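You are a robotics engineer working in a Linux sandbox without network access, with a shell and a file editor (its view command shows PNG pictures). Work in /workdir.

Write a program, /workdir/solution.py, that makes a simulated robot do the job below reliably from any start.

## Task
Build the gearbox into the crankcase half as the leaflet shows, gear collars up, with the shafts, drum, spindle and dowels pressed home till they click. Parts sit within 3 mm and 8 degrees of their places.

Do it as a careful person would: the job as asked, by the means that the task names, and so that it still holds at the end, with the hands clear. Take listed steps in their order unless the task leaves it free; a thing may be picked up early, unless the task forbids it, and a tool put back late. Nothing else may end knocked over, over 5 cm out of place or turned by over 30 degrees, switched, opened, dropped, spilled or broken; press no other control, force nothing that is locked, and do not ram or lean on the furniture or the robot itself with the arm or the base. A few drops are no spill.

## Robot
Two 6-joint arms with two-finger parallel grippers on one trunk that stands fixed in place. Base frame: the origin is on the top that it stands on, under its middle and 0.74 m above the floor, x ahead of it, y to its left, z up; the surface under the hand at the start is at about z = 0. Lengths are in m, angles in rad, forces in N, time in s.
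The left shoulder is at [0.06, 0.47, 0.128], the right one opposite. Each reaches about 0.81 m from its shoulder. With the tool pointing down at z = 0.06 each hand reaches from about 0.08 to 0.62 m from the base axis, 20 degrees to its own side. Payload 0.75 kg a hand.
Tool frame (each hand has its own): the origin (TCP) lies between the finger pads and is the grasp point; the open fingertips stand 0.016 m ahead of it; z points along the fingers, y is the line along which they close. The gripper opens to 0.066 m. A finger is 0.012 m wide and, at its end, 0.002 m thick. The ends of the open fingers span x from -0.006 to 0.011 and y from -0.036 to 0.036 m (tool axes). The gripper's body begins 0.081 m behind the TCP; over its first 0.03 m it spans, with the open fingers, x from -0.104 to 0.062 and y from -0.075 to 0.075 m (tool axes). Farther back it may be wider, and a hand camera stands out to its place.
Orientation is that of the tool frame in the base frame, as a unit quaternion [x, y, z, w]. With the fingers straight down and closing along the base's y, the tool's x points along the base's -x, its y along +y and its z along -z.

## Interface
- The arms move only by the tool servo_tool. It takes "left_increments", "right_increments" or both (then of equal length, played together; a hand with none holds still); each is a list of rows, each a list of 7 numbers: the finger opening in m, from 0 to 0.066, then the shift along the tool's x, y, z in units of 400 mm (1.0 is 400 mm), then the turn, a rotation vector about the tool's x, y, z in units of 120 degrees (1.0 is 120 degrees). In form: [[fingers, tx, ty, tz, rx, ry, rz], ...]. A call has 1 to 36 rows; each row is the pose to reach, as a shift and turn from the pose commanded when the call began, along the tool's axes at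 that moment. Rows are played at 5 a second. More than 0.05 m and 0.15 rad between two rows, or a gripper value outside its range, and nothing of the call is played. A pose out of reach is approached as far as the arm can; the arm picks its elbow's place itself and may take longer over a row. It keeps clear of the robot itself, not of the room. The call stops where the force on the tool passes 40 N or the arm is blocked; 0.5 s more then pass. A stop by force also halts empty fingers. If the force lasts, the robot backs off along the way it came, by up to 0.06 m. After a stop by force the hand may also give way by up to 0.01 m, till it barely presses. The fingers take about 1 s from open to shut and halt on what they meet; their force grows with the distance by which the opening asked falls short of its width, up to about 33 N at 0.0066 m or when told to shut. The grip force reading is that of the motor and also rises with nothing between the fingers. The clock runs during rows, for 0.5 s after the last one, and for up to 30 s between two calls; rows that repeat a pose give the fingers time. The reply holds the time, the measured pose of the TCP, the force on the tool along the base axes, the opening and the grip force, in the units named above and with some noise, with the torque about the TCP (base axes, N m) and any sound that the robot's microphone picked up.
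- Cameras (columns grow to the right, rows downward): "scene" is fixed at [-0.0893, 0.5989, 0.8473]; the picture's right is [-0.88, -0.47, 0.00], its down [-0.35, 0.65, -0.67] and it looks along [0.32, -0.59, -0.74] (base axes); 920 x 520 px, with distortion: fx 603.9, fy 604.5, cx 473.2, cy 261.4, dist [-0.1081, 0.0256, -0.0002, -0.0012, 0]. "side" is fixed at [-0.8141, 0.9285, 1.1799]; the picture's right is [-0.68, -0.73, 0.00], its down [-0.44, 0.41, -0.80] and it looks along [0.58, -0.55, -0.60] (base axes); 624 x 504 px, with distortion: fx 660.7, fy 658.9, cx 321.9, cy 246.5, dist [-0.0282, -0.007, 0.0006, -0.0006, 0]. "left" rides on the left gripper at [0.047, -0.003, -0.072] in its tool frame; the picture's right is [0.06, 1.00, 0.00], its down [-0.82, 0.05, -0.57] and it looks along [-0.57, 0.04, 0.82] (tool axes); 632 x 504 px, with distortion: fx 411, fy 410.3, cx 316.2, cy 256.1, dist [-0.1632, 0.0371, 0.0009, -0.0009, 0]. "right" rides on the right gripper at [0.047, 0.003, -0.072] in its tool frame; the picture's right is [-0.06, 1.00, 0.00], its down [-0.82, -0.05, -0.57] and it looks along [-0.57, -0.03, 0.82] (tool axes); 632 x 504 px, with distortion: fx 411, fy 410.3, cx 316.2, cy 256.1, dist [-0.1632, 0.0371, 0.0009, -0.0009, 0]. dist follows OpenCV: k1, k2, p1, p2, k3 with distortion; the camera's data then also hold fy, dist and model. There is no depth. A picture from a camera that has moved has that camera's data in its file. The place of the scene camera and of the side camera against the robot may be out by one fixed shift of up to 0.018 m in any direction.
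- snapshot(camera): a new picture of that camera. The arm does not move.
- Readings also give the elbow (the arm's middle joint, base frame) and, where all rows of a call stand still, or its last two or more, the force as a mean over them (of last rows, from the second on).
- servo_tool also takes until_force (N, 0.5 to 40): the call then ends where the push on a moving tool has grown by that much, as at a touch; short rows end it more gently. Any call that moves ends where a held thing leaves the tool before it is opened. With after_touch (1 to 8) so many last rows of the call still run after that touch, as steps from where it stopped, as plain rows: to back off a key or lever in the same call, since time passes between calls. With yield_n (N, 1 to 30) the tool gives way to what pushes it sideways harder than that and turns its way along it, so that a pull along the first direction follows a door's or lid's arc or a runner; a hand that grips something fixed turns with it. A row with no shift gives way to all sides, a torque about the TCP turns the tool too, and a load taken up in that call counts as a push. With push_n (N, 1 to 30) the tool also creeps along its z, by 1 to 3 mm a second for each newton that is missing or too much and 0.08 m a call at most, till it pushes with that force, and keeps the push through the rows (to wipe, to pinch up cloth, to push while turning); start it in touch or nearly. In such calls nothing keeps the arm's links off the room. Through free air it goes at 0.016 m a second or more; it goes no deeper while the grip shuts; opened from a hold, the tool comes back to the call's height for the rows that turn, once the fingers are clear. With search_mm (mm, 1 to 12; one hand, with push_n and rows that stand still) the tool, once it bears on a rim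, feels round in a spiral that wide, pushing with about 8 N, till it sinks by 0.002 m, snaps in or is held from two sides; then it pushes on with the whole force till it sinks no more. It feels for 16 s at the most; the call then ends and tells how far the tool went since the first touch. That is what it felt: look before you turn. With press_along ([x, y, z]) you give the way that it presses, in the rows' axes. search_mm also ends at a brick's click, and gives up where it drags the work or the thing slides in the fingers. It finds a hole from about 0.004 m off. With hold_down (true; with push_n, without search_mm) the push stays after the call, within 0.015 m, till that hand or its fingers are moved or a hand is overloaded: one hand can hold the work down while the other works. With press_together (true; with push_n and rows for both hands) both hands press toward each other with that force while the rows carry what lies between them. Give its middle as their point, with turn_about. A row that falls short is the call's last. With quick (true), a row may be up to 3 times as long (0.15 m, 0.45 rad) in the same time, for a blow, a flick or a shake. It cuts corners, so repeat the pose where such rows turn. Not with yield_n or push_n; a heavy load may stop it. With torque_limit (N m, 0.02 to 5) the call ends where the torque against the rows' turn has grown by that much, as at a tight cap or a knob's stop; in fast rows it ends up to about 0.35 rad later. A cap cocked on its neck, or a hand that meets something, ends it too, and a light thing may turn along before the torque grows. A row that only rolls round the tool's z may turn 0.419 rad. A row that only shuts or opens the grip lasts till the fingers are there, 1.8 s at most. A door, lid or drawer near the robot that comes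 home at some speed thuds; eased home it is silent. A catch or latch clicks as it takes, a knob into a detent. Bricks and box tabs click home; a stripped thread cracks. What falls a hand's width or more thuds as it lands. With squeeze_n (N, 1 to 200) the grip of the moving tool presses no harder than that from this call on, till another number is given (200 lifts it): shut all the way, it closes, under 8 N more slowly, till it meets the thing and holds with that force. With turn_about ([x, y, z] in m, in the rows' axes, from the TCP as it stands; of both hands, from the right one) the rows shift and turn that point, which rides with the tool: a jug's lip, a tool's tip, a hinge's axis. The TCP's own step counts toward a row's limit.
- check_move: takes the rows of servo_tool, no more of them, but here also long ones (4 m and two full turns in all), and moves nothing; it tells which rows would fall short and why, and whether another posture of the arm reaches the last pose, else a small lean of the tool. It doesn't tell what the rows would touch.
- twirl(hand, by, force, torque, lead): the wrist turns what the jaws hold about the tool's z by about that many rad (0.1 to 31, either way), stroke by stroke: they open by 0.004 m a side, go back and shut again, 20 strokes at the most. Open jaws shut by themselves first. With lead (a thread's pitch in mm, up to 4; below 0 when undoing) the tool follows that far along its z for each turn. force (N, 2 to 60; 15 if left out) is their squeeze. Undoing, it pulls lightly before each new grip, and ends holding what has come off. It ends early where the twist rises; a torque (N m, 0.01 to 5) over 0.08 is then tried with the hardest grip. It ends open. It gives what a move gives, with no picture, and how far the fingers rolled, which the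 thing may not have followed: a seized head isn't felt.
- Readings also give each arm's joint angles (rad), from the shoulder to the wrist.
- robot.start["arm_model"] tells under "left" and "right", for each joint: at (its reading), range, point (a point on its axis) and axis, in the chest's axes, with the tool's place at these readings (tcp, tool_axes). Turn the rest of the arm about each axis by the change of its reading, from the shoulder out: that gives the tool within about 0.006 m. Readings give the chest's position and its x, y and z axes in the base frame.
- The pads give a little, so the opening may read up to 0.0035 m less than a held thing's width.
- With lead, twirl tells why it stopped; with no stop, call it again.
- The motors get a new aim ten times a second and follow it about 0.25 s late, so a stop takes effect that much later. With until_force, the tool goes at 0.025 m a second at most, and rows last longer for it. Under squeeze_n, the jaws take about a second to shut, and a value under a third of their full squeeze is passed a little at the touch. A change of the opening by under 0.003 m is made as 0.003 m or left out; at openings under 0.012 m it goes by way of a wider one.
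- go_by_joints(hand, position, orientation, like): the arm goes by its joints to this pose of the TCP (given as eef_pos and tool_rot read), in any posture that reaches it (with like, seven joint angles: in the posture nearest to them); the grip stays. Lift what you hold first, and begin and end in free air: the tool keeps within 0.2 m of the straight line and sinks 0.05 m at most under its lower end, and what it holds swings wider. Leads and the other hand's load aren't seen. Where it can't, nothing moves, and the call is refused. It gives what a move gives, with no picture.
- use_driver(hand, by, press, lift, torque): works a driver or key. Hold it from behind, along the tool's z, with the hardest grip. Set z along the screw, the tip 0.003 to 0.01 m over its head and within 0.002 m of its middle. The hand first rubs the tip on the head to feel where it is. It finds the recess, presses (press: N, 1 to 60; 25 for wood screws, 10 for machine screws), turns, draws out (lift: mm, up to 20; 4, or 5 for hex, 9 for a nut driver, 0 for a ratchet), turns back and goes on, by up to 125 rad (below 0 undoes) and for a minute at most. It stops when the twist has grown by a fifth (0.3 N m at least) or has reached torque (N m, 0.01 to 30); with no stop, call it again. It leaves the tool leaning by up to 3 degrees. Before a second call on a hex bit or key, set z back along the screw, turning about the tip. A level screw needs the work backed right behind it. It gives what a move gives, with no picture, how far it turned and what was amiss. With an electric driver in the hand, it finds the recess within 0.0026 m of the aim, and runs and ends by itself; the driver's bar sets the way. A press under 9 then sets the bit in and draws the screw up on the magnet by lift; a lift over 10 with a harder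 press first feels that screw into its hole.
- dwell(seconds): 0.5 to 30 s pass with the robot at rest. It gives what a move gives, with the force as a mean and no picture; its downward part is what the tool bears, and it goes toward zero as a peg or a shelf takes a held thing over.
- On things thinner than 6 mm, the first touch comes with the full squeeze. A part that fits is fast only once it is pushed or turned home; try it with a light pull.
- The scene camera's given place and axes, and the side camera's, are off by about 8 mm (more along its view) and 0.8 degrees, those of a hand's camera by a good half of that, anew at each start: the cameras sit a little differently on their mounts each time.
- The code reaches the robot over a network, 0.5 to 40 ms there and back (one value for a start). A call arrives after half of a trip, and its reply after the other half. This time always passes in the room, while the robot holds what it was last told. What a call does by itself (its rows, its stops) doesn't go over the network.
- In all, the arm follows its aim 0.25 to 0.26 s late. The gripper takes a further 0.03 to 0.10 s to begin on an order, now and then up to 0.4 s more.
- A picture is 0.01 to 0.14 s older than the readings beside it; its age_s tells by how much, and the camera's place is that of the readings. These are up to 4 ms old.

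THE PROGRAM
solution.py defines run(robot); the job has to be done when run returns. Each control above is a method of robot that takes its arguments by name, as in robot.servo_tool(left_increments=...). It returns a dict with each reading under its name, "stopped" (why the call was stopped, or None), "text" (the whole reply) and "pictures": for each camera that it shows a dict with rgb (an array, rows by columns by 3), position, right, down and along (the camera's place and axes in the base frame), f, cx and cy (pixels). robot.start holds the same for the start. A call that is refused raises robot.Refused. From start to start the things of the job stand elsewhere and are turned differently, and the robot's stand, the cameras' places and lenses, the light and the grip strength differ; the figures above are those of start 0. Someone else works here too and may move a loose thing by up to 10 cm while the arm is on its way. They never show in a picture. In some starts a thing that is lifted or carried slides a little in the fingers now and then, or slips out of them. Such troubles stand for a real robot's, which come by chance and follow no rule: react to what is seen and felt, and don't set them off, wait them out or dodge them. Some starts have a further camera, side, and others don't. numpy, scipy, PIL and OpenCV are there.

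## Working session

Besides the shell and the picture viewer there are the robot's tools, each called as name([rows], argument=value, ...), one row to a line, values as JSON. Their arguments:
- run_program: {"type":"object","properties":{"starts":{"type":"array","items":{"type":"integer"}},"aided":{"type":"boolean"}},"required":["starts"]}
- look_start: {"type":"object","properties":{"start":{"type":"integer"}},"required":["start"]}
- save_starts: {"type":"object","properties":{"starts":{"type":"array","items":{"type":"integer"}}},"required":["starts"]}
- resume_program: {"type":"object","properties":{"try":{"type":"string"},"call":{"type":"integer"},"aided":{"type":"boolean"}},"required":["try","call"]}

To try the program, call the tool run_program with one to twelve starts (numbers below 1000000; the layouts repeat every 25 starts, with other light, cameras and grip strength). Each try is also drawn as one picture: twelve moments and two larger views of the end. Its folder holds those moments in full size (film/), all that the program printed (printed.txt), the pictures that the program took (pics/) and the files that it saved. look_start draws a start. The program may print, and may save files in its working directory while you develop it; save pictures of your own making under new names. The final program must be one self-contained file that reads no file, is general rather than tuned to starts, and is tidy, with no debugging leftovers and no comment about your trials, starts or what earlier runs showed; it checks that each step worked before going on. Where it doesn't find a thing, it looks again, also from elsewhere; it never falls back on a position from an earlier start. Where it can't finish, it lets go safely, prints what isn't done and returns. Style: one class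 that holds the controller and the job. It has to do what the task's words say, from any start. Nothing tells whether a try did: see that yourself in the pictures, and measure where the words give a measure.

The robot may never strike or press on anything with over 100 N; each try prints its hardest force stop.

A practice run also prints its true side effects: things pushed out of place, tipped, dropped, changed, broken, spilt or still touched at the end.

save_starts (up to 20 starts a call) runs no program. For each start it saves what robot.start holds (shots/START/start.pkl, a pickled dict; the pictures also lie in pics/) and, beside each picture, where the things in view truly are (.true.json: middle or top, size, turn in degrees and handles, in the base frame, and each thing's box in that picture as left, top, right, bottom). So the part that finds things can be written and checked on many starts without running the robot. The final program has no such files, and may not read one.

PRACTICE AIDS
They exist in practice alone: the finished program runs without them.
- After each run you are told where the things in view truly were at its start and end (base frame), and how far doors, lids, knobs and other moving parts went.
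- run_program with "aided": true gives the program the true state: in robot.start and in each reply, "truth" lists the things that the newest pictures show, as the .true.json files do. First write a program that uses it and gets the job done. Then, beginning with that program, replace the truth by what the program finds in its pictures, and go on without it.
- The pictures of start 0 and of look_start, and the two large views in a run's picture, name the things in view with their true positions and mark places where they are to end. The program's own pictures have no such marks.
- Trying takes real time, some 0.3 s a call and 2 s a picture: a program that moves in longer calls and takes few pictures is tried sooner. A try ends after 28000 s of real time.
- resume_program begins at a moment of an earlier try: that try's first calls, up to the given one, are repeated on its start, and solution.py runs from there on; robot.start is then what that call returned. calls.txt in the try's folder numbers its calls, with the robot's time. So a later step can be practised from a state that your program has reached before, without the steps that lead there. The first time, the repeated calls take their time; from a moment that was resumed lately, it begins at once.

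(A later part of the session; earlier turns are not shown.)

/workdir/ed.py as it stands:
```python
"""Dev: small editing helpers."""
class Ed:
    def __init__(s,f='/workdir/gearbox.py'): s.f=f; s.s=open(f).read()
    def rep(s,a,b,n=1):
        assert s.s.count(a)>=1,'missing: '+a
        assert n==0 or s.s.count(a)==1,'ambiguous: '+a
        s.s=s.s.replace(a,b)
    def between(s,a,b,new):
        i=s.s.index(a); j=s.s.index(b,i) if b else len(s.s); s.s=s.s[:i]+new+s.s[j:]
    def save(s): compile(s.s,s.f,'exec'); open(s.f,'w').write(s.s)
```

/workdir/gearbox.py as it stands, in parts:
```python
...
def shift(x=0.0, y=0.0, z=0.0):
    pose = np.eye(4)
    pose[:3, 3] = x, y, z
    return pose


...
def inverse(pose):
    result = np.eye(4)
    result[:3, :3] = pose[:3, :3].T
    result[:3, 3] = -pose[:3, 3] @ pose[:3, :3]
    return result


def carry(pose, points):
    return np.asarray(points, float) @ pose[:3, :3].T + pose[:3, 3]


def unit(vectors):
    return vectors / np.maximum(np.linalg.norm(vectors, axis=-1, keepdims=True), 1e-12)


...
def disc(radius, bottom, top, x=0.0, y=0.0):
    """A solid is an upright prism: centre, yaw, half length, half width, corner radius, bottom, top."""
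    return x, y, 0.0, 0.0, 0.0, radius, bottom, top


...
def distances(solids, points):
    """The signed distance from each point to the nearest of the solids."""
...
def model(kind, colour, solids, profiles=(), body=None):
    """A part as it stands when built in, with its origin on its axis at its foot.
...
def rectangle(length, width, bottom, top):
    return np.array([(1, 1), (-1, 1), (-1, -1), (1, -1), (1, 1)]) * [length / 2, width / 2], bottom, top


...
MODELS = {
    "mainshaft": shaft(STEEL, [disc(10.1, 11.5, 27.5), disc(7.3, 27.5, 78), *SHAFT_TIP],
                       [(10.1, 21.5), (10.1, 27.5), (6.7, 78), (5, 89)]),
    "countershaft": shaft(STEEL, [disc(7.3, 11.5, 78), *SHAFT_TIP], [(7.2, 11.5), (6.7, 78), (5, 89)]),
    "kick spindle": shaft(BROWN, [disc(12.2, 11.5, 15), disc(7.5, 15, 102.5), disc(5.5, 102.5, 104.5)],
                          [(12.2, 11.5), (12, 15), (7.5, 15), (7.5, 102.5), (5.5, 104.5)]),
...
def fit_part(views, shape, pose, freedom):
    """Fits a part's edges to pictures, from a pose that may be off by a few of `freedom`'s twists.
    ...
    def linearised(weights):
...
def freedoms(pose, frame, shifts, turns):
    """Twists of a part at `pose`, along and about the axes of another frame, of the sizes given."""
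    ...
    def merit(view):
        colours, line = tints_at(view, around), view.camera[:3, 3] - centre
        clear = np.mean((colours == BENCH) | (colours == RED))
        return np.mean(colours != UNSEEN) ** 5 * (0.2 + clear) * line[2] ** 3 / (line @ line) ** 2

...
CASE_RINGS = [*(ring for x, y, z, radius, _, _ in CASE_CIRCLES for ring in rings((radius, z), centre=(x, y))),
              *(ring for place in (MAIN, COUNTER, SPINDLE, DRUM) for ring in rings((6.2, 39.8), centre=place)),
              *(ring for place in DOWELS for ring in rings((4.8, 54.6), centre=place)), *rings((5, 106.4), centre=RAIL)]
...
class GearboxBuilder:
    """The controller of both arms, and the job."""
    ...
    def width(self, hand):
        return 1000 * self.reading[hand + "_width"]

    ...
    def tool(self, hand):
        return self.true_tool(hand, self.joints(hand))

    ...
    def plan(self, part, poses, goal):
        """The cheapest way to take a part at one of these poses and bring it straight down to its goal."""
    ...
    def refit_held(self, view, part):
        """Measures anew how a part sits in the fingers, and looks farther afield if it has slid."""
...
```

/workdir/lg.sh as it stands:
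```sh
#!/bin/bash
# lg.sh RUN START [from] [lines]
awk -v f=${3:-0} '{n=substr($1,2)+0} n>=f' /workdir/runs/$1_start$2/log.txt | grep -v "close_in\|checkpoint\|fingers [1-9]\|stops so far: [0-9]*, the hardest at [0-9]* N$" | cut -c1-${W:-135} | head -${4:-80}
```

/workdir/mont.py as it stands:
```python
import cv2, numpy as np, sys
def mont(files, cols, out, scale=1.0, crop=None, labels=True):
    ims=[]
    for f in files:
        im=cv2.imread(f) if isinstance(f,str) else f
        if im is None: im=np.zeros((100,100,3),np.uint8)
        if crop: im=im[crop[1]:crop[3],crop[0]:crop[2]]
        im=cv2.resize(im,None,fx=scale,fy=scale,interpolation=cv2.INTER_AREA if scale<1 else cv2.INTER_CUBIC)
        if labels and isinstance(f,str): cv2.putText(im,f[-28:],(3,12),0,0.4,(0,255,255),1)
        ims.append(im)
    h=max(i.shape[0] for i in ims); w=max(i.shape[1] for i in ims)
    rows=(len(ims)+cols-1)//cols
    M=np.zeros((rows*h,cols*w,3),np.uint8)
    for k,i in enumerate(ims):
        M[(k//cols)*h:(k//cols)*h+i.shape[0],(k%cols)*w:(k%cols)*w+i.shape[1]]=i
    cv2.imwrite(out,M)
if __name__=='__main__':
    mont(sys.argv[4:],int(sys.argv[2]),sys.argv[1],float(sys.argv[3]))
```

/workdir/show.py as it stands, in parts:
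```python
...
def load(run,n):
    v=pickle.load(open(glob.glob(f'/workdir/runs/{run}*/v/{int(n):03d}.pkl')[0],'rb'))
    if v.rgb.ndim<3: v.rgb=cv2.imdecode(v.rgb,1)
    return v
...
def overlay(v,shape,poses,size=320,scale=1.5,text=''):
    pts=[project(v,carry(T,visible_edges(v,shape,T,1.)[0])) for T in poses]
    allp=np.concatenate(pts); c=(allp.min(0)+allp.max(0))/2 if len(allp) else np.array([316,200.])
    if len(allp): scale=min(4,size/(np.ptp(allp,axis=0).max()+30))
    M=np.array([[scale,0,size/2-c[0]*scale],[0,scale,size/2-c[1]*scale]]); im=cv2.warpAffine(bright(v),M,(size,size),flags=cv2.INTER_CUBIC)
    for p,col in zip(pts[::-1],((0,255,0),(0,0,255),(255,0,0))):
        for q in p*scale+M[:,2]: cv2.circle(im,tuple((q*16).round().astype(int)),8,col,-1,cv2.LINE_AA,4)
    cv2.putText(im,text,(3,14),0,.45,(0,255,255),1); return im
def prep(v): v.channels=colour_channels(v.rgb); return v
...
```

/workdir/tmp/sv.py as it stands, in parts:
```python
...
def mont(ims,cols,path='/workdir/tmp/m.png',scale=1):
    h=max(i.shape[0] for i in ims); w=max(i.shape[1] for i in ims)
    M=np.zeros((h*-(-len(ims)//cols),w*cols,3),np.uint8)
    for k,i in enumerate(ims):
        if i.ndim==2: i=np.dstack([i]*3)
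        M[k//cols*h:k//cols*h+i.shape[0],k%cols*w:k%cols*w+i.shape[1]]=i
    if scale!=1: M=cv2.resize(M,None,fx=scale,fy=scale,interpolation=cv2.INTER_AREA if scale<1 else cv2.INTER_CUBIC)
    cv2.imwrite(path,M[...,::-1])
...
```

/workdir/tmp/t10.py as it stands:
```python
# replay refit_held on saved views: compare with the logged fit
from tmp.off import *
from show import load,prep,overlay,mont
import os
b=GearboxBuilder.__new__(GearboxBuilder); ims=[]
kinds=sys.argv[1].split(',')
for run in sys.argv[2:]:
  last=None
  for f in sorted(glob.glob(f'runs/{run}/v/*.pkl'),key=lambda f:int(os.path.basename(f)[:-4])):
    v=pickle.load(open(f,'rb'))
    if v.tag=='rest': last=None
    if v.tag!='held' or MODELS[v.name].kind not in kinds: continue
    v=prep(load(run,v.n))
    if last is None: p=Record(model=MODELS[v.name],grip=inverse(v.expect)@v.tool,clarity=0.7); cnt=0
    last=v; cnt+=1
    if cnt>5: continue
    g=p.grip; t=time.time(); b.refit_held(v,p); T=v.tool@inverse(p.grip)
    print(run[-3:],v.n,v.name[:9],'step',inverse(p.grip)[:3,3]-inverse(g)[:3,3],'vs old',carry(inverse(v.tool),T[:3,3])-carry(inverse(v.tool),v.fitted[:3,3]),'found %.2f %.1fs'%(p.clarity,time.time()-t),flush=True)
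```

View /workdir/tmp/m.png

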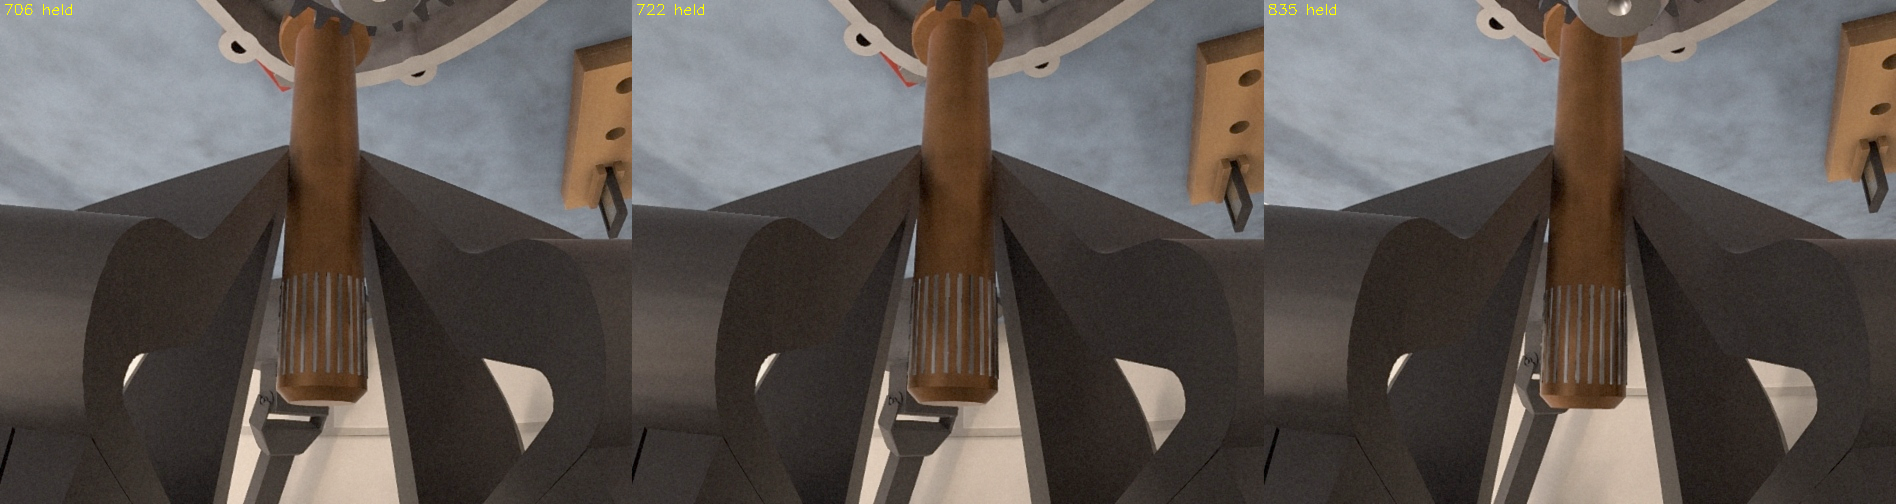

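```bash
cd /workdir; cat > tmp/e44.py <<'EOF'
from ed import Ed
e=Ed()
e.rep('''    points, tangents = np.concatenate(points), np.concatenate(tangents)
    rays = points''','''    points, tangents = np.concatenate(points), np.concatenate(tangents)
    foreshortened = np.cumsum(np.linalg.norm(np.cross(tangents, unit(eye - points)), axis=1))
    spaced = np.diff(foreshortened.round(), prepend=0) > 0
    points, tangents = points[spaced], tangents[spaced]
    rays = points''')
e.save()
EOF
python -m tmp.e44; time python -m tmp.t10 dowel 043_start134 043_start110 | head -70
```

```text
134 1024 case dowe step [-0.5  0.3 -0.7] vs old [ 0.  0. -0.] found 0.63 0.0s
134 1026 case dowe step [4.4 0.  3. ] vs old [3.7 0.  3.6] found 0.60 0.1s
134 1028 case dowe step [-0.1 -0.  -0.1] vs old [ 3.4 -0.1  4.1] found 0.58 0.0s
134 1043 case dowe step [ 0. -0.  0.] vs old [ 3.2 -0.2  4.6] found 0.57 0.0s
134 1045 case dowe step [ 0.1  0.  -0. ] vs old [ 3.  -0.2  4.9] found 0.59 0.0s
134 1079 case dowe step [-0.8  0.2 -0.5] vs old [ 0.  0. -0.] found 0.65 0.0s
134 1081 case dowe step [ 0.5  0.1 -0.4] vs old [-0.  0.  0.] found 0.61 0.0s
134 1083 case dowe step [ 0.4  0.  -0.7] vs old [ 0.  0. -0.] found 0.64 0.0s
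134 1097 case dowe step [ 0.2  0.  -0.4] vs old [ 0.1 -0.   0. ] found 0.58 0.0s
134 1099 case dowe step [ 0.2 -0.  -0.2] vs old [ 0. -0. -0.] found 0.63 0.0s
134 1155 case dowe step [-0.1  0.3 -0.3] vs old [-0.  0. -0.] found 0.66 0.0s
134 1157 case dowe step [3.7 0.  2.5] vs old [-0. -0. -0.] found 0.58 0.1s
134 1159 case dowe step [-0.1  0.1  0.1] vs old [-1.6  0.  -1.9] found 0.59 0.0s
134 1161 case dowe step [-0.1 -0.   0.2] vs old [-2.5  0.1 -1.9] found 0.50 0.0s
134 1174 case dowe step [ 0.1  0.1 -0.1] vs old [-1.7  0.2 -2.3] found 0.53 0.0s
134 2081 case dowe step [ 9.5  0.9 -3.1] vs old [ 0.2  0.  -0. ] found 0.37 0.1s
110 718 case dowe step [ 0.3 -0.4 -0.2] vs old [ 0.  0. -0.] found 0.62 0.0s
110 721 case dowe step [-0.  -0.1 -0.1] vs old [0. 0. 0.] found 0.63 0.0s
110 723 case dowe step [ 0.2 -0.1 -0.4] vs old [-0.  0.  0.] found 0.64 0.0s
110 739 case dowe step [ 0.2  0.  -0.3] vs old [-0. -0.  0.] found 0.66 0.0s
110 751 case dowe step [ 0.2 -0.  -0.3] vs old [ 0.  0. -0.] found 0.67 0.0s
110 812 case dowe step [0.1 0.3 0.5] vs old [-0.  0.  0.] found 0.67 0.0s
110 814 case dowe step [ 0.4 -0.  -0.7] vs old [ 0. -0.  0.] found 0.70 0.0s
110 834 case dowe step [-0.1  0.2 -0.2] vs old [-0. -0. -0.] found 0.68 0.1s
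110 837 case dowe step [ 0.4  0.1 -0.5] vs old [-0.  0.  0.] found 0.70 0.0s
110 839 case dowe step [ 0.3  0.  -0.1] vs old [-0. -0.  0.] found 0.66 0.0s
110 841 case dowe step [-0.3  0.   0. ] vs old [-0.1  0.   0.1] found 0.62 0.0s
110 852 case dowe step [-0.1  0.   0.2] vs old [-0.2 -0.   0.2] found 0.62 0.0s
110 887 case dowe step [ 0.8  0.2 -0.2] vs old [-0.  -0.   0.2] found 0.69 0.0s
110 890 case dowe step [ 0.   0.  -0.4] vs old [-0.1  0.   0.1] found 0.64 0.0s
110 913 case dowe step [-0.8 -0.4 -0.8] vs old [-0.1  0.   0.1] found 0.65 0.0s
110 916 case dowe step [ 0.5 -0.1  0.1] vs old [-0.4  0.1  0.2] found 0.54 0.1s
110 918 case dowe step [ 0.3 -0.  -0.2] vs old [-0.2  0.   0.3] found 0.66 0.0s
real	0m2.487s
user	0m4.382s
sys	0m0.155s
```

```bash
cd /workdir; cat > tmp/e45.py <<'EOF'
from ed import Ed
e=Ed()
e.rep('''def model(kind, colour, solids, profiles=(), body=None):
    """A part as it stands when built in, with its origin on its axis at its foot.

    `solids` are what it bumps with. In a picture it shows its `profiles` and the upright edges of its `body`.
    """''','''def model(kind, colour, solids, profiles=(), body=None, bore=0.0):
    """A part as it stands when built in, with its origin on its axis at its foot.

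    `solids` are what it bumps with. In a picture it shows its `profiles` and the upright edges of its `body`,
    which can be seen through within the radius `bore`.
    """''')
e.rep('''                  body=np.array(body or solids), profiles=profiles, middle''','''                  body=np.array(body or solids), bore=bore, profiles=profiles, middle''')
e.rep('''                        [disc(5, 1, 23)])}''','''                        [disc(5, 1, 23)], 3.5)}''')
e.rep('''    clear = (distances(shape.body, rays) > -0.12).all(1)''','''    clear = ((distances(shape.body, rays) > -0.12) | (np.hypot(rays[..., 0], rays[..., 1]) < shape.bore)).all(1)''')
e.rep('''profiles=list(CASE_RINGS))''','''profiles=list(CASE_RINGS), bore=0)''')
e.rep('''        found = (trust * np.exp(-(misses - rows @ step) ** 2 / 2)).sum() / max(len(trust), 40)
        return found - 0.002 * weights @ weights, weights, found
''','''        found = (trust * np.exp(-(misses - rows @ step) ** 2 / 2)).sum() / max(len(trust), expected, 40)
        return found - 0.002 * weights @ weights, weights, found
''')
e.rep('''    scores = -0.004 * (trials ** 2).sum(1)
    for view, pixels, normals, slopes in linearised(np.zeros(len(freedom))):
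        some = slice(None, None, len(pixels) // 120 + 1)
''','''    scores, expected = -0.004 * (trials ** 2).sum(1), 0
    for view, pixels, normals, slopes in linearised(np.zeros(len(freedom))):
        some, expected = slice(None, None, len(pixels) // 120 + 1), expected + len(pixels)
''')
e.between('    def refit_held','    def drift','''    def refit_held(self, view, part):
        """Measures anew how a part sits in the fingers, and looks farther afield if it has slid."""
        before, pads, fits = view.tool @ inverse(part.first_grip), view.tool @ shift(z=10), []
        slides = np.arange(-40, 17, 8) if part.model.height > 50 else (0,)
        for slack, slide in ((1, 0), *product((4,), slides)):
            start = before @ shift(z=slide)
            freedom = freedoms(start, pads, (1.2 * slack, 0.4, 1.2 * slack), (0.5, 3 * slack, 0.5))
            pose, found = fit_part([view], part.model, start, freedom)
            slid = np.linalg.norm(carry(pose @ inverse(before), pads[:3, 3]) - pads[:3, 3])
            fits.append((found - 0.015 * slack - 0.02 * np.sqrt(slid), found, pose, slack))
            if found > 0.85 * part.clarity and slack == 1:
                break
        _, part.clarity, pose, slack = max(fits, key=lambda fit: fit[0])
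        if part.clarity > 0.22:
            part.grip = inverse(pose) @ view.tool
            part.first_grip = part.grip if slack > 1 else part.first_grip
        return part.clarity > 0.22

''')
e.rep('''        part.hand, part.grip, part.width, part.clarity = hand, plan.grip @ shift(x, 0, z), self.width(hand), 0.7
''','''        part.grip = part.first_grip = plan.grip @ shift(x, 0, z)
        part.hand, part.width, part.clarity = hand, self.width(hand), 0.7
''')
e.save()
EOF
python -m tmp.e45; sed -i 's/grip=inverse(v.expect)@v.tool,clarity=0.7)/grip=inverse(v.expect)@v.tool,first_grip=inverse(v.expect)@v.tool,clarity=0.7)/' tmp/t10.py; time python -m tmp.t10 dowel 043_start134 043_start110 043_start111 | head -70
```

```text
134 1024 case dowe step [-0.3  0.2 -0.6] vs old [ 0.2 -0.1 -0. ] found 0.56 0.1s
134 1026 case dowe step [ 0.4 -0.  -0.1] vs old [-0.1 -0.1  0.4] found 0.51 0.0s
134 1028 case dowe step [ 0.2  0.1 -0.3] vs old [-0.2 -0.1  0.8] found 0.53 0.0s
134 1043 case dowe step [-0.1 -0.   0.3] vs old [-0.6 -0.2  1.5] found 0.51 0.0s
134 1045 case dowe step [ 0.1  0.  -0.3] vs old [-0.8 -0.2  1.6] found 0.52 0.0s
134 1079 case dowe step [-0.6  0.2 -0.6] vs old [ 0.2 -0.  -0.1] found 0.59 0.1s
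134 1081 case dowe step [ 0.3 -0.  -0.1] vs old [-0.1 -0.1  0.2] found 0.55 0.0s
134 1083 case dowe step [ 0.2  0.  -0.2] vs old [-0.2 -0.1  0.6] found 0.54 0.0s
134 1097 case dowe step [-0.  -0.   0.2] vs old [-0.4 -0.2  1.3] found 0.50 0.0s
134 1099 case dowe step [-0.1 -0.  -0.1] vs old [-0.7 -0.2  1.4] found 0.54 0.0s
134 1155 case dowe step [ 0.1  0.2 -0.4] vs old [ 0.2 -0.  -0.1] found 0.59 0.1s
134 1157 case dowe step [ 0.4 -0.1  0. ] vs old [-3.2 -0.1 -2.6] found 0.50 0.1s
134 1159 case dowe step [-0.1 -0.  -0.3] vs old [-4.8 -0.1 -4.8] found 0.53 0.0s
134 1161 case dowe step [-0.1 -0.1  0.5] vs old [-5.7 -0.1 -4.6] found 0.53 0.1s
134 1174 case dowe step [ 0.  -0.  -0.1] vs old [-5.  -0.2 -4.9] found 0.53 0.0s
134 2081 case dowe step [ 9.6  0.9 -3. ] vs old [0.2 0.  0.1] found 0.36 0.1s
110 718 case dowe step [ 0.3 -0.4 -0.2] vs old [ 0.  0. -0.] found 0.57 0.1s
110 721 case dowe step [-0.  -0.1  0. ] vs old [-0.   0.1  0.1] found 0.55 0.0s
110 723 case dowe step [ 0.3 -0.  -0.5] vs old [-0.   0.1  0. ] found 0.57 0.0s
110 739 case dowe step [0.  0.  0.1] vs old [-0.2  0.1  0.4] found 0.58 0.0s
110 751 case dowe step [-0.1 -0.1  0.1] vs old [-0.5  0.1  0.8] found 0.58 0.0s
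110 812 case dowe step [0.  0.3 0.5] vs old [-0.  0.  0.] found 0.61 0.1s
110 814 case dowe step [ 0.5 -0.1 -0.9] vs old [ 0.1 -0.  -0.2] found 0.64 0.0s
110 834 case dowe step [-0.1  0.2 -0.2] vs old [-0. -0. -0.] found 0.60 0.0s
110 837 case dowe step [ 0.4  0.1 -0.6] vs old [ 0. -0.  0.] found 0.63 0.0s
110 839 case dowe step [-0.4 -0.   0.8] vs old [-0.6 -0.1  0.9] found 0.59 0.0s
110 841 case dowe step [-0.4 -0.   0.1] vs old [-0.8 -0.1  1.1] found 0.54 0.0s
110 852 case dowe step [0.1 0.  0. ] vs old [-0.8 -0.1  1.1] found 0.56 0.0s
110 887 case dowe step [ 0.8  0.2 -0.2] vs old [-0.  -0.   0.3] found 0.67 0.0s
110 890 case dowe step [-0.3 -0.   0. ] vs old [-0.5 -0.   0.5] found 0.63 0.0s
110 913 case dowe step [-0.8 -0.4 -0.7] vs old [-0.1  0.   0.1] found 0.58 0.1s
110 916 case dowe step [0.5 0.1 0.1] vs old [-0.4  0.3  0.2] found 0.43 0.1s
110 918 case dowe step [ 0.1 -0.1  0.2] vs old [-0.5  0.2  0.7] found 0.54 0.0s
111 700 case dowe step [-0.2 -0.2  0.2] vs old [0.1 0.  0.1] found 0.50 0.1s
111 702 case dowe step [ 0.5 -0.1 -0.5] vs old [ 0.1  0.1 -0.2] found 0.69 0.0s
111 704 case dowe step [ 0.1 -0.1  0.1] vs old [0.  0.1 0.2] found 0.65 0.0s
111 718 case dowe step [-1.3  0.1 -0.6] vs old [-0.   0.2  1. ] found 0.63 0.0s
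111 720 case dowe step [-0.   0.  -0.1] vs old [-0.2  0.3  1.2] found 0.62 0.0s
111 761 case dowe step [-0.2  0.1 -0.9] vs old [-0.  0.  0.] found 0.66 0.0s
111 764 case dowe step [ 0.1 -0.1 -0.3] vs old [-0.1 -0.   0.2] found 0.61 0.0s
111 792 case dowe step [-0.1  0.1  0. ] vs old [-0.  -0.   0.1] found 0.60 0.0s
111 794 case dowe step [ 0.2 -0.1  0. ] vs old [ 0. -0. -0.] found 0.63 0.0s
111 796 case dowe step [-0.   0.  -0.2] vs old [ 0. -0. -0.] found 0.64 0.0s
111 808 case dowe step [-0.2  0.   0.1] vs old [-0.1 -0.1  0.1] found 0.64 0.0s
111 821 case dowe step [ 0.1 -0.1  0.1] vs old [ 0.  -0.1  0.1] found 0.59 0.0s
111 914 case dowe step [-0.4 -0.2 -0.1] vs old [-0. -0. -0.] found 0.53 0.1s
111 917 case dowe step [ 0.5 -0.  -0.3] vs old [0.3 0.1 0.1] found 0.70 0.0s
111 919 case dowe step [-0.1 -0.   0.1] vs old [-0.1  0.1  0.2] found 0.73 0.0s
111 931 case dowe step [-0.  0. -0.] vs old [-0.2  0.1  0.4] found 0.73 0.0s
111 943 case dowe step [ 0. -0.  0.] vs old [-0.3  0.1  0.5] found 0.72 0.0s
real	0m3.774s
user	0m6.917s
sys	0m0.250s
```

```bash
cd /workdir; python -m tmp.t10 drum,shaft,gear,fork,washer,strainer 043_start110 043_start116 043_start134 042_start113 042_start108 042_start106 > tmp/o.txt; python - <<'EOF'
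import re,numpy as np,collections
rows=collections.defaultdict(list)
for l in open('/workdir/tmp/o.txt'):
    m=re.match(r'(\d+) (\d+) (.*?) step \[(.*?)\] vs old \[(.*?)\] found (\S+)',l)
    st=np.array(m.group(4).split(),float); d=np.array(m.group(5).split(),float); f=float(m.group(6))
    rows[m.group(3)].append((np.linalg.norm(d),f))
    if np.linalg.norm(d)>1.5 or np.linalg.norm(st)>3 or f<0.3: print(l.strip())
for k,v in rows.items():
    v=np.array(v); print(k,len(v),'diff med %.2f'%np.median(v[:,0]),'found min %.2f med %.2f'%(v[:,1].min(),np.median(v[:,1])))
EOF
```

```text
110 661 oil strai step [ 0.7  0.  -0.1] vs old [ 1.5  0.3 -0.6] found 0.79 0.0s
134 512 large mai step [ 0.1  0.9 -0.3] vs old [ 0.1 -0.   0.1] found 0.28 0.2s
134 515 large mai step [ 1.7 -0.1  3.5] vs old [ 0. -0.  0.] found 0.62 0.1s
134 983 oil strai step [-5.1 -0.4 -7.4] vs old [ -4.   -0.5 -12.1] found 0.79 0.1s
134 985 oil strai step [-1.  -0.   1.8] vs old [ -4.8  -0.2 -10.5] found 0.87 0.1s
134 999 oil strai step [ 0.4  0.  -0.8] vs old [ -4.6  -0.2 -10.7] found 0.83 0.0s
113 187 small mai step [1.9 0.  2.5] vs old [ 0.5  0.1 -0.7] found 0.48 0.1s
113 189 small mai step [ 0.2 -0.2 -0.4] vs old [ 1.3 -0.1 -1.9] found 0.46 0.1s
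113 326 medium ma step [1.5 0.  1.1] vs old [ 1.8 -0.1  1.1] found 0.44 0.1s
113 401 shift for step [ 0.7  0.2 -1.8] vs old [ 0.7  0.2 -1.6] found 0.54 0.1s
113 403 shift for step [ 0.1 -0.1 -0.6] vs old [ 0.8  0.1 -1.8] found 0.59 0.1s
113 545 kick spin step [13.7  0.1 12.3] vs old [12.5 -0.  13.9] found 0.84 0.6s
113 547 kick spin step [ 0.2 -1.1  0.4] vs old [11.6 -0.1 14.9] found 0.84 0.1s
113 549 kick spin step [ 0.2  0.4 -0.3] vs old [11.3  0.1 14.4] found 0.86 0.1s
113 563 kick spin step [ 0.6 -0.3 -1.3] vs old [10.   0.1 15. ] found 0.76 0.1s
113 565 kick spin step [-2.  -1.2  1. ] vs old [10.   0.1  9.7] found 0.65 0.1s
113 663 shift dru step [-4.8  0.1 -0.5] vs old [-0.2 -0.4  0. ] found 0.38 0.8s
113 689 shift dru step [-1.2 -0.3 -0.9] vs old [-1.9 -0.6 -2.7] found 0.72 0.1s
113 692 shift dru step [0.4 0.  0.1] vs old [-2.1 -0.2 -4.6] found 0.62 0.1s
113 694 shift dru step [ 0.  -0.2  0. ] vs old [-1.9 -0.2 -4.6] found 0.65 0.1s
113 704 shift dru step [-0.1  0.2 -0.1] vs old [-2.   0.1 -4.8] found 0.64 0.1s
113 706 shift dru step [ 0.  -0.1  0. ] vs old [-2.   0.2 -4.7] found 0.63 0.1s
113 862 shift dru step [-0.9 -0.2 -0.4] vs old [-1.5 -0.1 -2.3] found 0.73 0.1s
113 864 shift dru step [ 0.3 -0.1  0. ] vs old [-6.9 -0.  -8.6] found 0.63 0.1s
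113 866 shift dru step [-0.  -0.3 -0. ] vs old [-6.6 -0.2 -8.5] found 0.70 0.1s
113 877 shift dru step [-0.  0.  0.] vs old [-6.6 -0.  -8.4] found 0.72 0.1s
113 889 shift dru step [-0.1  0.1 -0.1] vs old [-7.   0.2 -8.6] found 0.71 0.1s
113 1041 shift dru step [-0.1  0.1  0. ] vs old [1.6 0.1 0.1] found 0.67 0.1s
113 1109 oil strai step [ 1.5  0.  -0.1] vs old [ 1.8  0.3 -0.7] found 0.78 0.0s
108 353 medium ma step [ 1.  -0.1 -0.2] vs old [ 1.1 -0.1 -1.5] found 0.45 0.1s
106 252 small mai step [-0.1 -0.  -0.1] vs old [ 1.  -0.3 -1.3] found 0.43 0.1s
106 689 kick spin step [-0.   0.8 -3.3] vs old [-0. -0.  0.] found 0.60 0.1s
106 692 kick spin step [-0.2 -0.4  2.3] vs old [-0.5 -0.1  2.5] found 0.60 0.1s
106 694 kick spin step [-0.5  0.5  0.3] vs old [-0.4  0.4  2.4] found 0.40 0.7s
106 705 kick spin step [ 0.9 -0.4 -3. ] vs old [-2.2  0.   1.3] found 0.34 0.7s
106 707 kick spin step [-0.  0.  2.] vs old [-3.7 -0.1  4.2] found 0.39 0.1s
106 841 kick pini step [ 0.3 -0.  -0.4] vs old [ 0.9 -0.1 -1.3] found 0.55 0.1s
countersh 18 diff med 0.00 found min 0.57 med 0.67
mainshaft 25 diff med 0.10 found min 0.45 med 0.53
largest c 26 diff med 0.00 found min 0.62 med 0.66
small mai 19 diff med 0.36 found min 0.42 med 0.51
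large cou 22 diff med 0.00 found min 0.58 med 0.66
shift for 52 diff med 0.20 found min 0.43 med 0.62
medium ma 19 diff med 0.28 found min 0.43 med 0.52
small cou 23 diff med 0.00 found min 0.54 med 0.61
large mai 21 diff med 0.10 found min 0.28 med 0.58
smallest  18 diff med 0.05 found min 0.55 med 0.59
thrust wa 42 diff med 0.22 found min 0.57 med 0.66
kick spin 25 diff med 0.20 found min 0.34 med 0.65
shift dru 37 diff med 0.73 found min 0.38 med 0.70
kick pini 23 diff med 0.14 found min 0.53 med 0.60
oil strai 27 diff med 0.37 found min 0.70 med 0.79
```

```bash
cd /workdir; cat > tmp/t11.py <<'EOF'
# replay refit_held from a view on and draw: red old fit, green new fit
from tmp.off import *
from show import load,prep,overlay,mont
b=GearboxBuilder.__new__(GearboxBuilder); ims=[]
for spec in sys.argv[1:]:
    run,ns=spec.split(':'); p=None
    for n in ns.split(','):
        v=prep(load(run,n))
        if p is None: g=inverse(v.expect)@v.tool; p=Record(model=MODELS[v.name],grip=g,first_grip=g,clarity=0.7)
        b.refit_held(v,p); T=v.tool@inverse(p.grip)
        ims.append(overlay(v,p.model,[v.fitted,T],450,text=f'{run[-3:]} {n} {p.clarity:.2f}'))
mont(ims,4,'tmp/m.png')
EOF
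python -m tmp.t11 043_start134:981,983,985,999 042_start106:689,692,694,705 042_start113:862,864,187,189; W=170 ./lg.sh 043 134 972 30
```

```text
[972 1345s]    rest moved [-0.5  0.2  0.2] rot [-0. -0.  0.] tilt 0.0 found 0.46  
[974 1346s]    rest moved [ 0.2 -0.1  0.4] rot [ 0.   0.  -0.2] tilt 0.0 found 0.45  
[978 1348s]    fingers 0 -> 34.7 tool moved [-0.7  0.1 -0.5]
[980 1350s]    held moved [ 0.7  0.5 -0.5] rot [-0.3  0.  -0.1] tilt 0.6 found 0.79  w 34.7
[983 1355s]    held moved [-0.3  0.1 -4.9] rot [ 0.1 -0.8 -0. ] tilt 0.9 found 0.71  w 34.7
[985 1356s]    held moved [-0.1  0.3 -0.2] rot [ 0.1 -0.1  0. ] tilt 0.1 found 0.81  w 34.7
[985 1358s]    drift [0.6 0.4 0.1] 0.48
[992 1362s]    TAP from [-0.2 -0.2  3.9] to [1.1 3.3 2.2] q2 1.01
[993 1363s]      lean 3 [ 0.6  2.7 -1. ] F [-3. -9.  2.]
[994 1363s]      lean 5 [ 0.8  3.  -1. ] F [-2. -8.  7.]
[995 1364s]      lean 7 [ 0.9  3.3 -0.8] F [-2. -8.  9.]
[999 1367s]    held moved [0.1 0.  0.6] rot [ 0.  -0.   0.1] tilt 0.4 found 0.79  w 34.7
[999 1368s]    drift [0.6 0.3 0.3] 0.49
[1004 1371s]    TAP from [ 0.6 -0.1  3.6] to [-0.8 -1.3 -2. ] q2 1.07
[1005 1372s]      lean 3 [-0.9 -2.1 -3.6] F [3. 7. 4.]
[1006 1373s]      lean 5 [-1.  -2.1 -8.1] F [ 5. 11.  5.]
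[1009 1375s]    lower 3 to 27.2 got 28.2
[1013 1379s]    drift [0.5 0.4 0.3] 0.46
[1013 1379s]    seat moved [-0.1 -0.4  0.3] rot [ 0.3 -0.2 -0.3] tilt 0.3 found 0.64  drop 1.0 -> up 0.3
[1014 1380s] STAGE 16 oil strainer done
[1014 1385s] plan case dowel [ 209.2 -328.5    4.9] axis [-0.7  0.7  0. ] cost 10.9 right (136, 50) to [277.   73.6  44.9] 5s
[1016 1388s]    rest moved [-0.1  0.8 -0.2] rot [1.9 0.  1.6] tilt 90.0 found 0.53  
[1018 1389s]    rest moved [-0.7  0.   0. ] rot [-0.9 -0.  -0.7] tilt 90.0 found 0.54  
[1022 1391s]    fingers 0 -> 8.4 tool moved [-0.8  0.4 -0.6]
[1024 1392s]    held moved [-0.1 -0.3  0.8] rot [-0.1 -1.1  0. ] tilt 91.2 found 0.63  w 8.4
[1026 1396s]    held moved [0.1 0.2 0.9] rot [-0.   1.2 -0. ] tilt 1.7 found 0.54  w 8.4
[1028 1398s]    held moved [ 0.  -0.2  0.6] rot [-0.1 -0.1 -0.1] tilt 0.1 found 0.58  w 8.4
[1028 1400s]    drift [0.4 0.4 0.5] 0.79
[1036 1405s]    TAP from [ 0.5 -0.5  3.4] to [2.  1.9 2. ] q2 1.60
[1037 1406s]      lean 4 [ 1.9  1.6 -0.7] F [-2. -8.  6.]Traceback (most recent call last):
  File "<frozen runpy>", line 203, in _run_module_as_main
  File "<frozen runpy>", line 88, in _run_code
  File "/workdir/tmp/t11.py", line 8, in <module>
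    v=prep(load(run,n))
           ~~~~^^^^^^^
  File "/workdir/show.py", line 6, in load
    v=pickle.load(open(glob.glob(f'/workdir/runs/{run}*/v/{int(n):03d}.pkl')[0],'rb'))
                       ~~~~~~~~~~~~~~~~~~~~~~~~~~~~~~~~~~~~~~~~~~~~~~~~~~~~~^^^
IndexError: list index out of range
```

View /workdir/tmp/m.png

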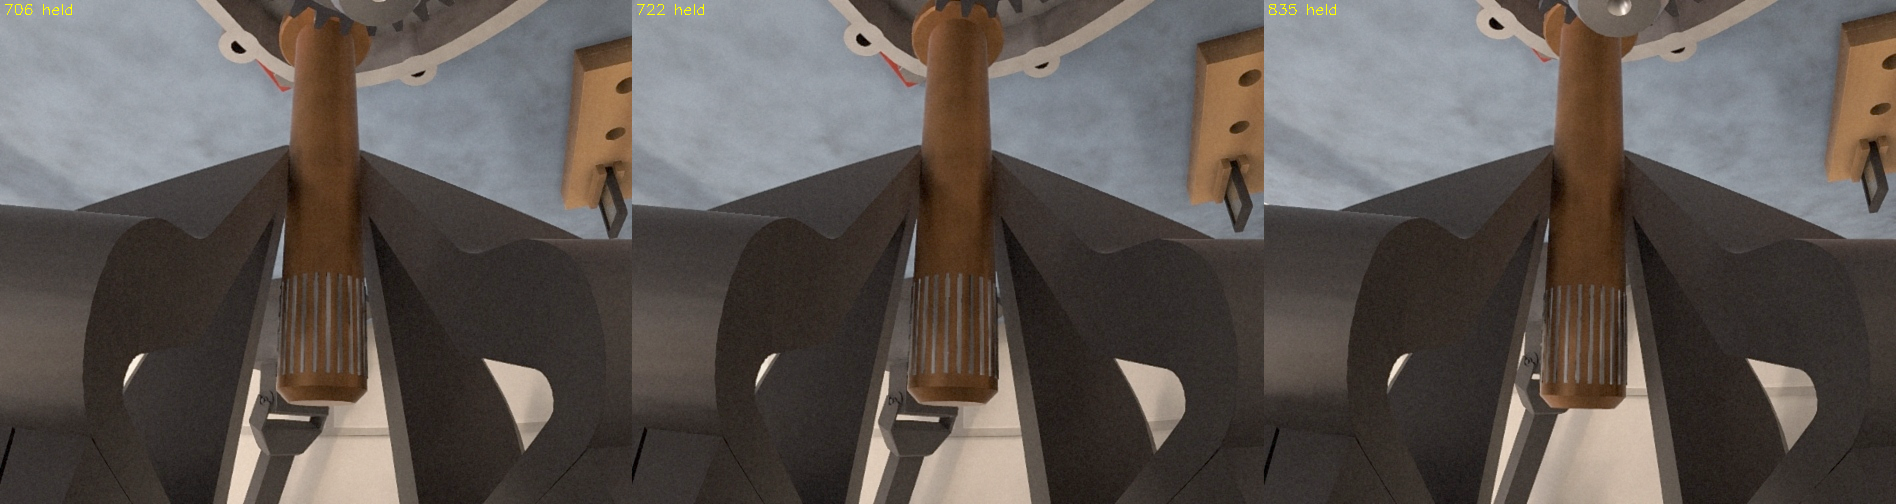

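```bash
cd /workdir; python -m tmp.t11 043_start134:980,983,985,999 042_start106:689,692,694,705 042_start113:862,864 042_start113:187,189
```

```text
(no output)
```

View /workdir/tmp/m.png

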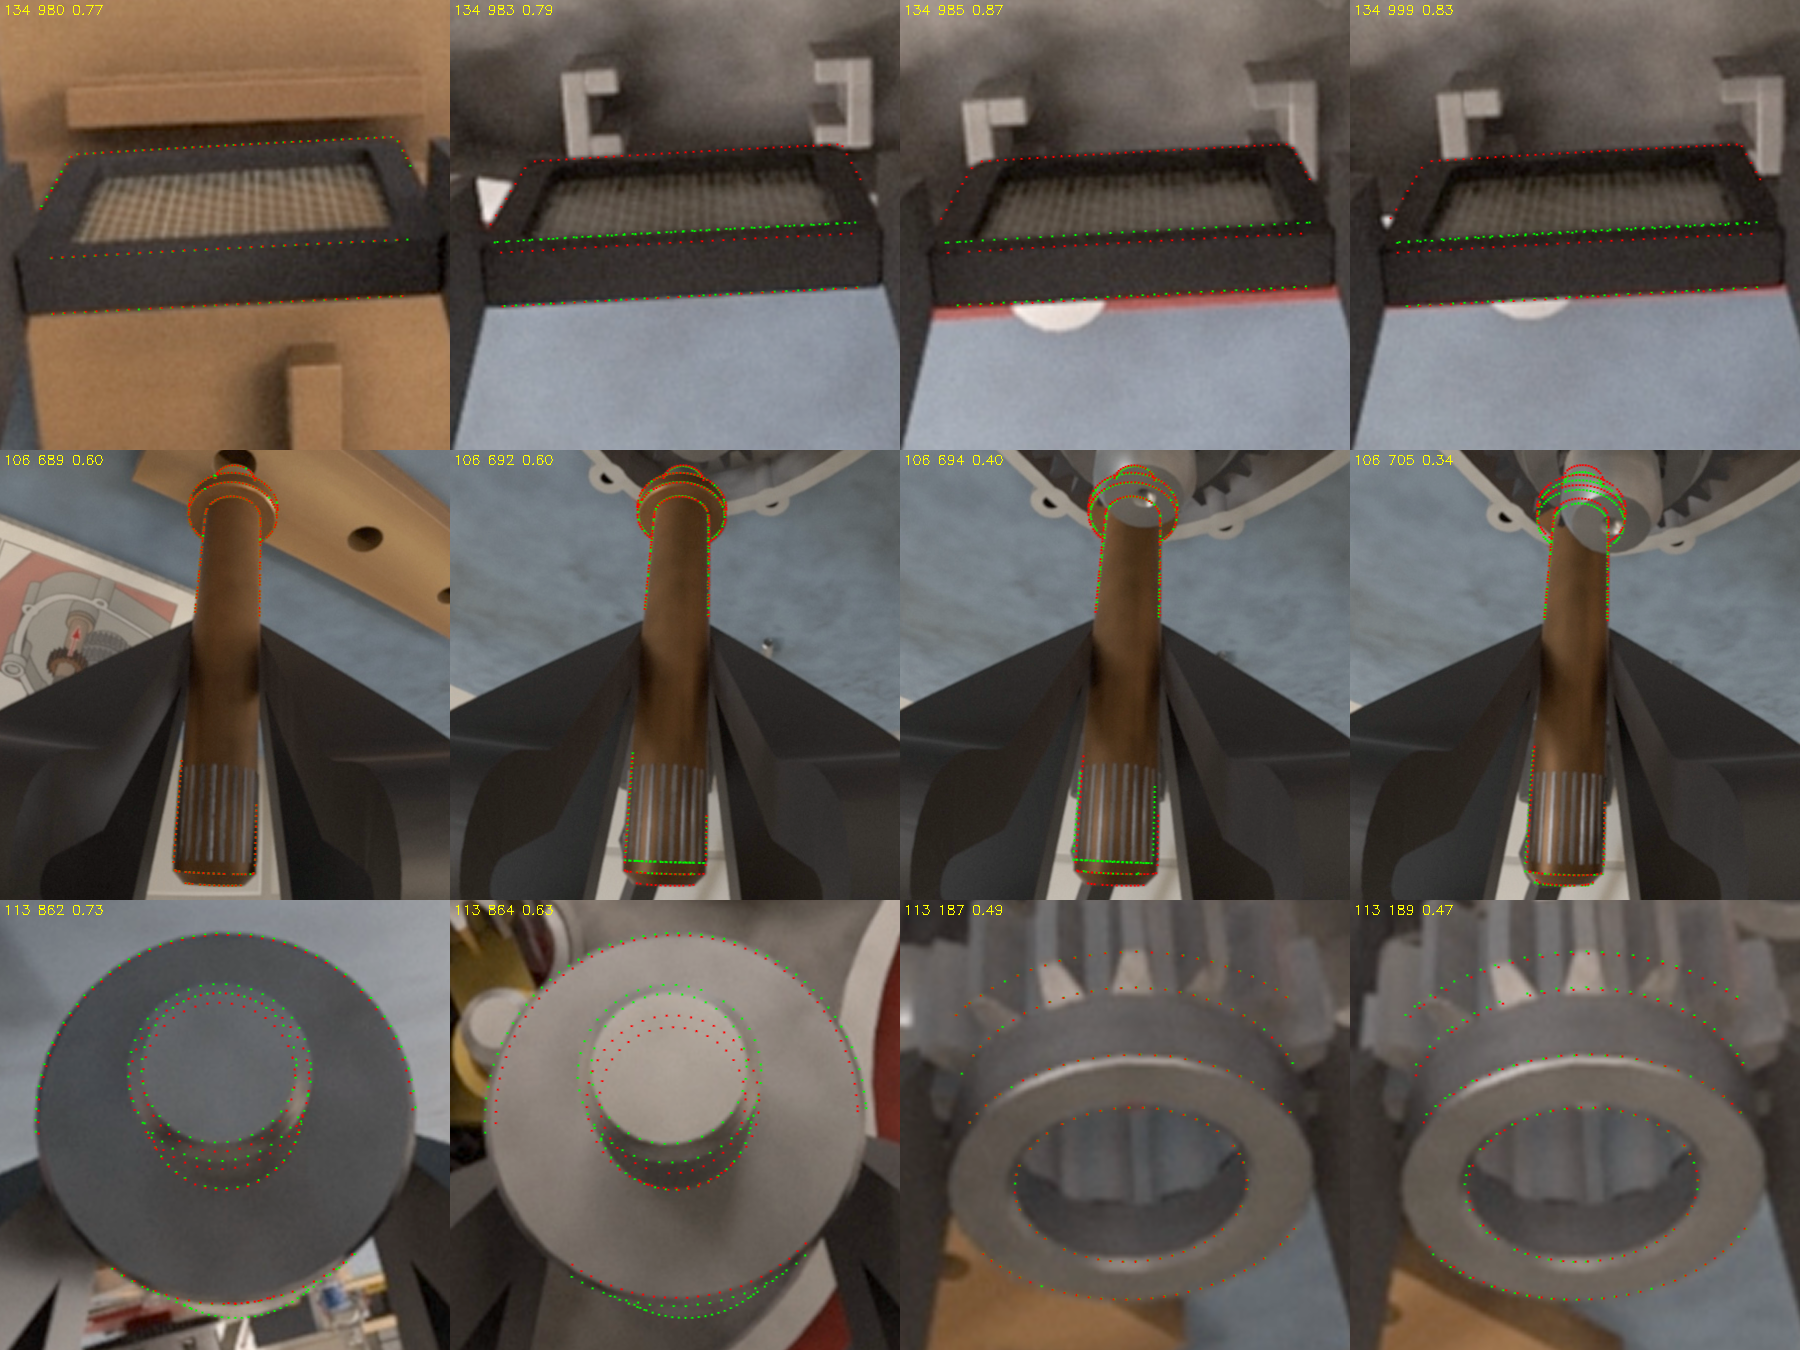

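```bash
cd /workdir; cat > tmp/e46.py <<'EOF'
from ed import Ed
e=Ed()
e.rep('''    foreshortened = np.cumsum(np.linalg.norm(np.cross(tangents, unit(eye - points)), axis=1))
    spaced = np.diff(foreshortened.round(), prepend=0) > 0
    points, tangents = points[spaced], tangents[spaced]
''','')
e.rep('from scipy.optimize import least_squares, linear_sum_assignment\n','from scipy.optimize import least_squares, linear_sum_assignment\nfrom scipy.spatial import KDTree\n')
e.rep('''    The twists are in the part's frame. Gives the pose and the share of its edges that were found.
''','''    The twists are in the part's frame. Gives the pose and the share of its edges that were found;
    edge points that crowd together in a picture count as one.
''')
e.rep('''            yield view, pixels, normals, slopes
''','''            yield view, pixels, normals, slopes, 1 / KDTree(pixels).query_ball_point(pixels, 1.7, return_length=True)
''')
e.rep('''            rows, misses, trust = [], [], []
            for view, pixels, normals, slopes in linearised(weights):
''','''            rows, misses, trust, count = [], [], [], 0
            for view, pixels, normals, slopes, shares in linearised(weights):
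''')
e.rep('''                trust.append(np.where(merit.max(1) > 0, match[each, best], 0))
''','''                trust.append(np.where(merit.max(1) > 0, match[each, best] * shares, 0))
                count += shares.sum()
''')
e.rep('max(len(trust), expected, 40)','max(count, expected, 40)')
e.rep('''    for view, pixels, normals, slopes in linearised(np.zeros(len(freedom))):
        some, expected = slice(None, None, len(pixels) // 120 + 1), expected + len(pixels)
''','''    for view, pixels, normals, slopes, shares in linearised(np.zeros(len(freedom))):
        some, expected = slice(None, None, len(pixels) // 120 + 1), expected + shares.sum()
''')
e.rep('[rectangle(36, 5, 0, 34)]','[rectangle(36, 5, 0, 34), rectangle(27, 5, 29.5, 29.5)]')
e.save()
EOF
python -m tmp.e46; python -m tmp.t11 043_start134:980,983,985,999 042_start106:689,692,694,705 042_start113:862,864 043_start134:1155,1157
```

```text
(no output)
```

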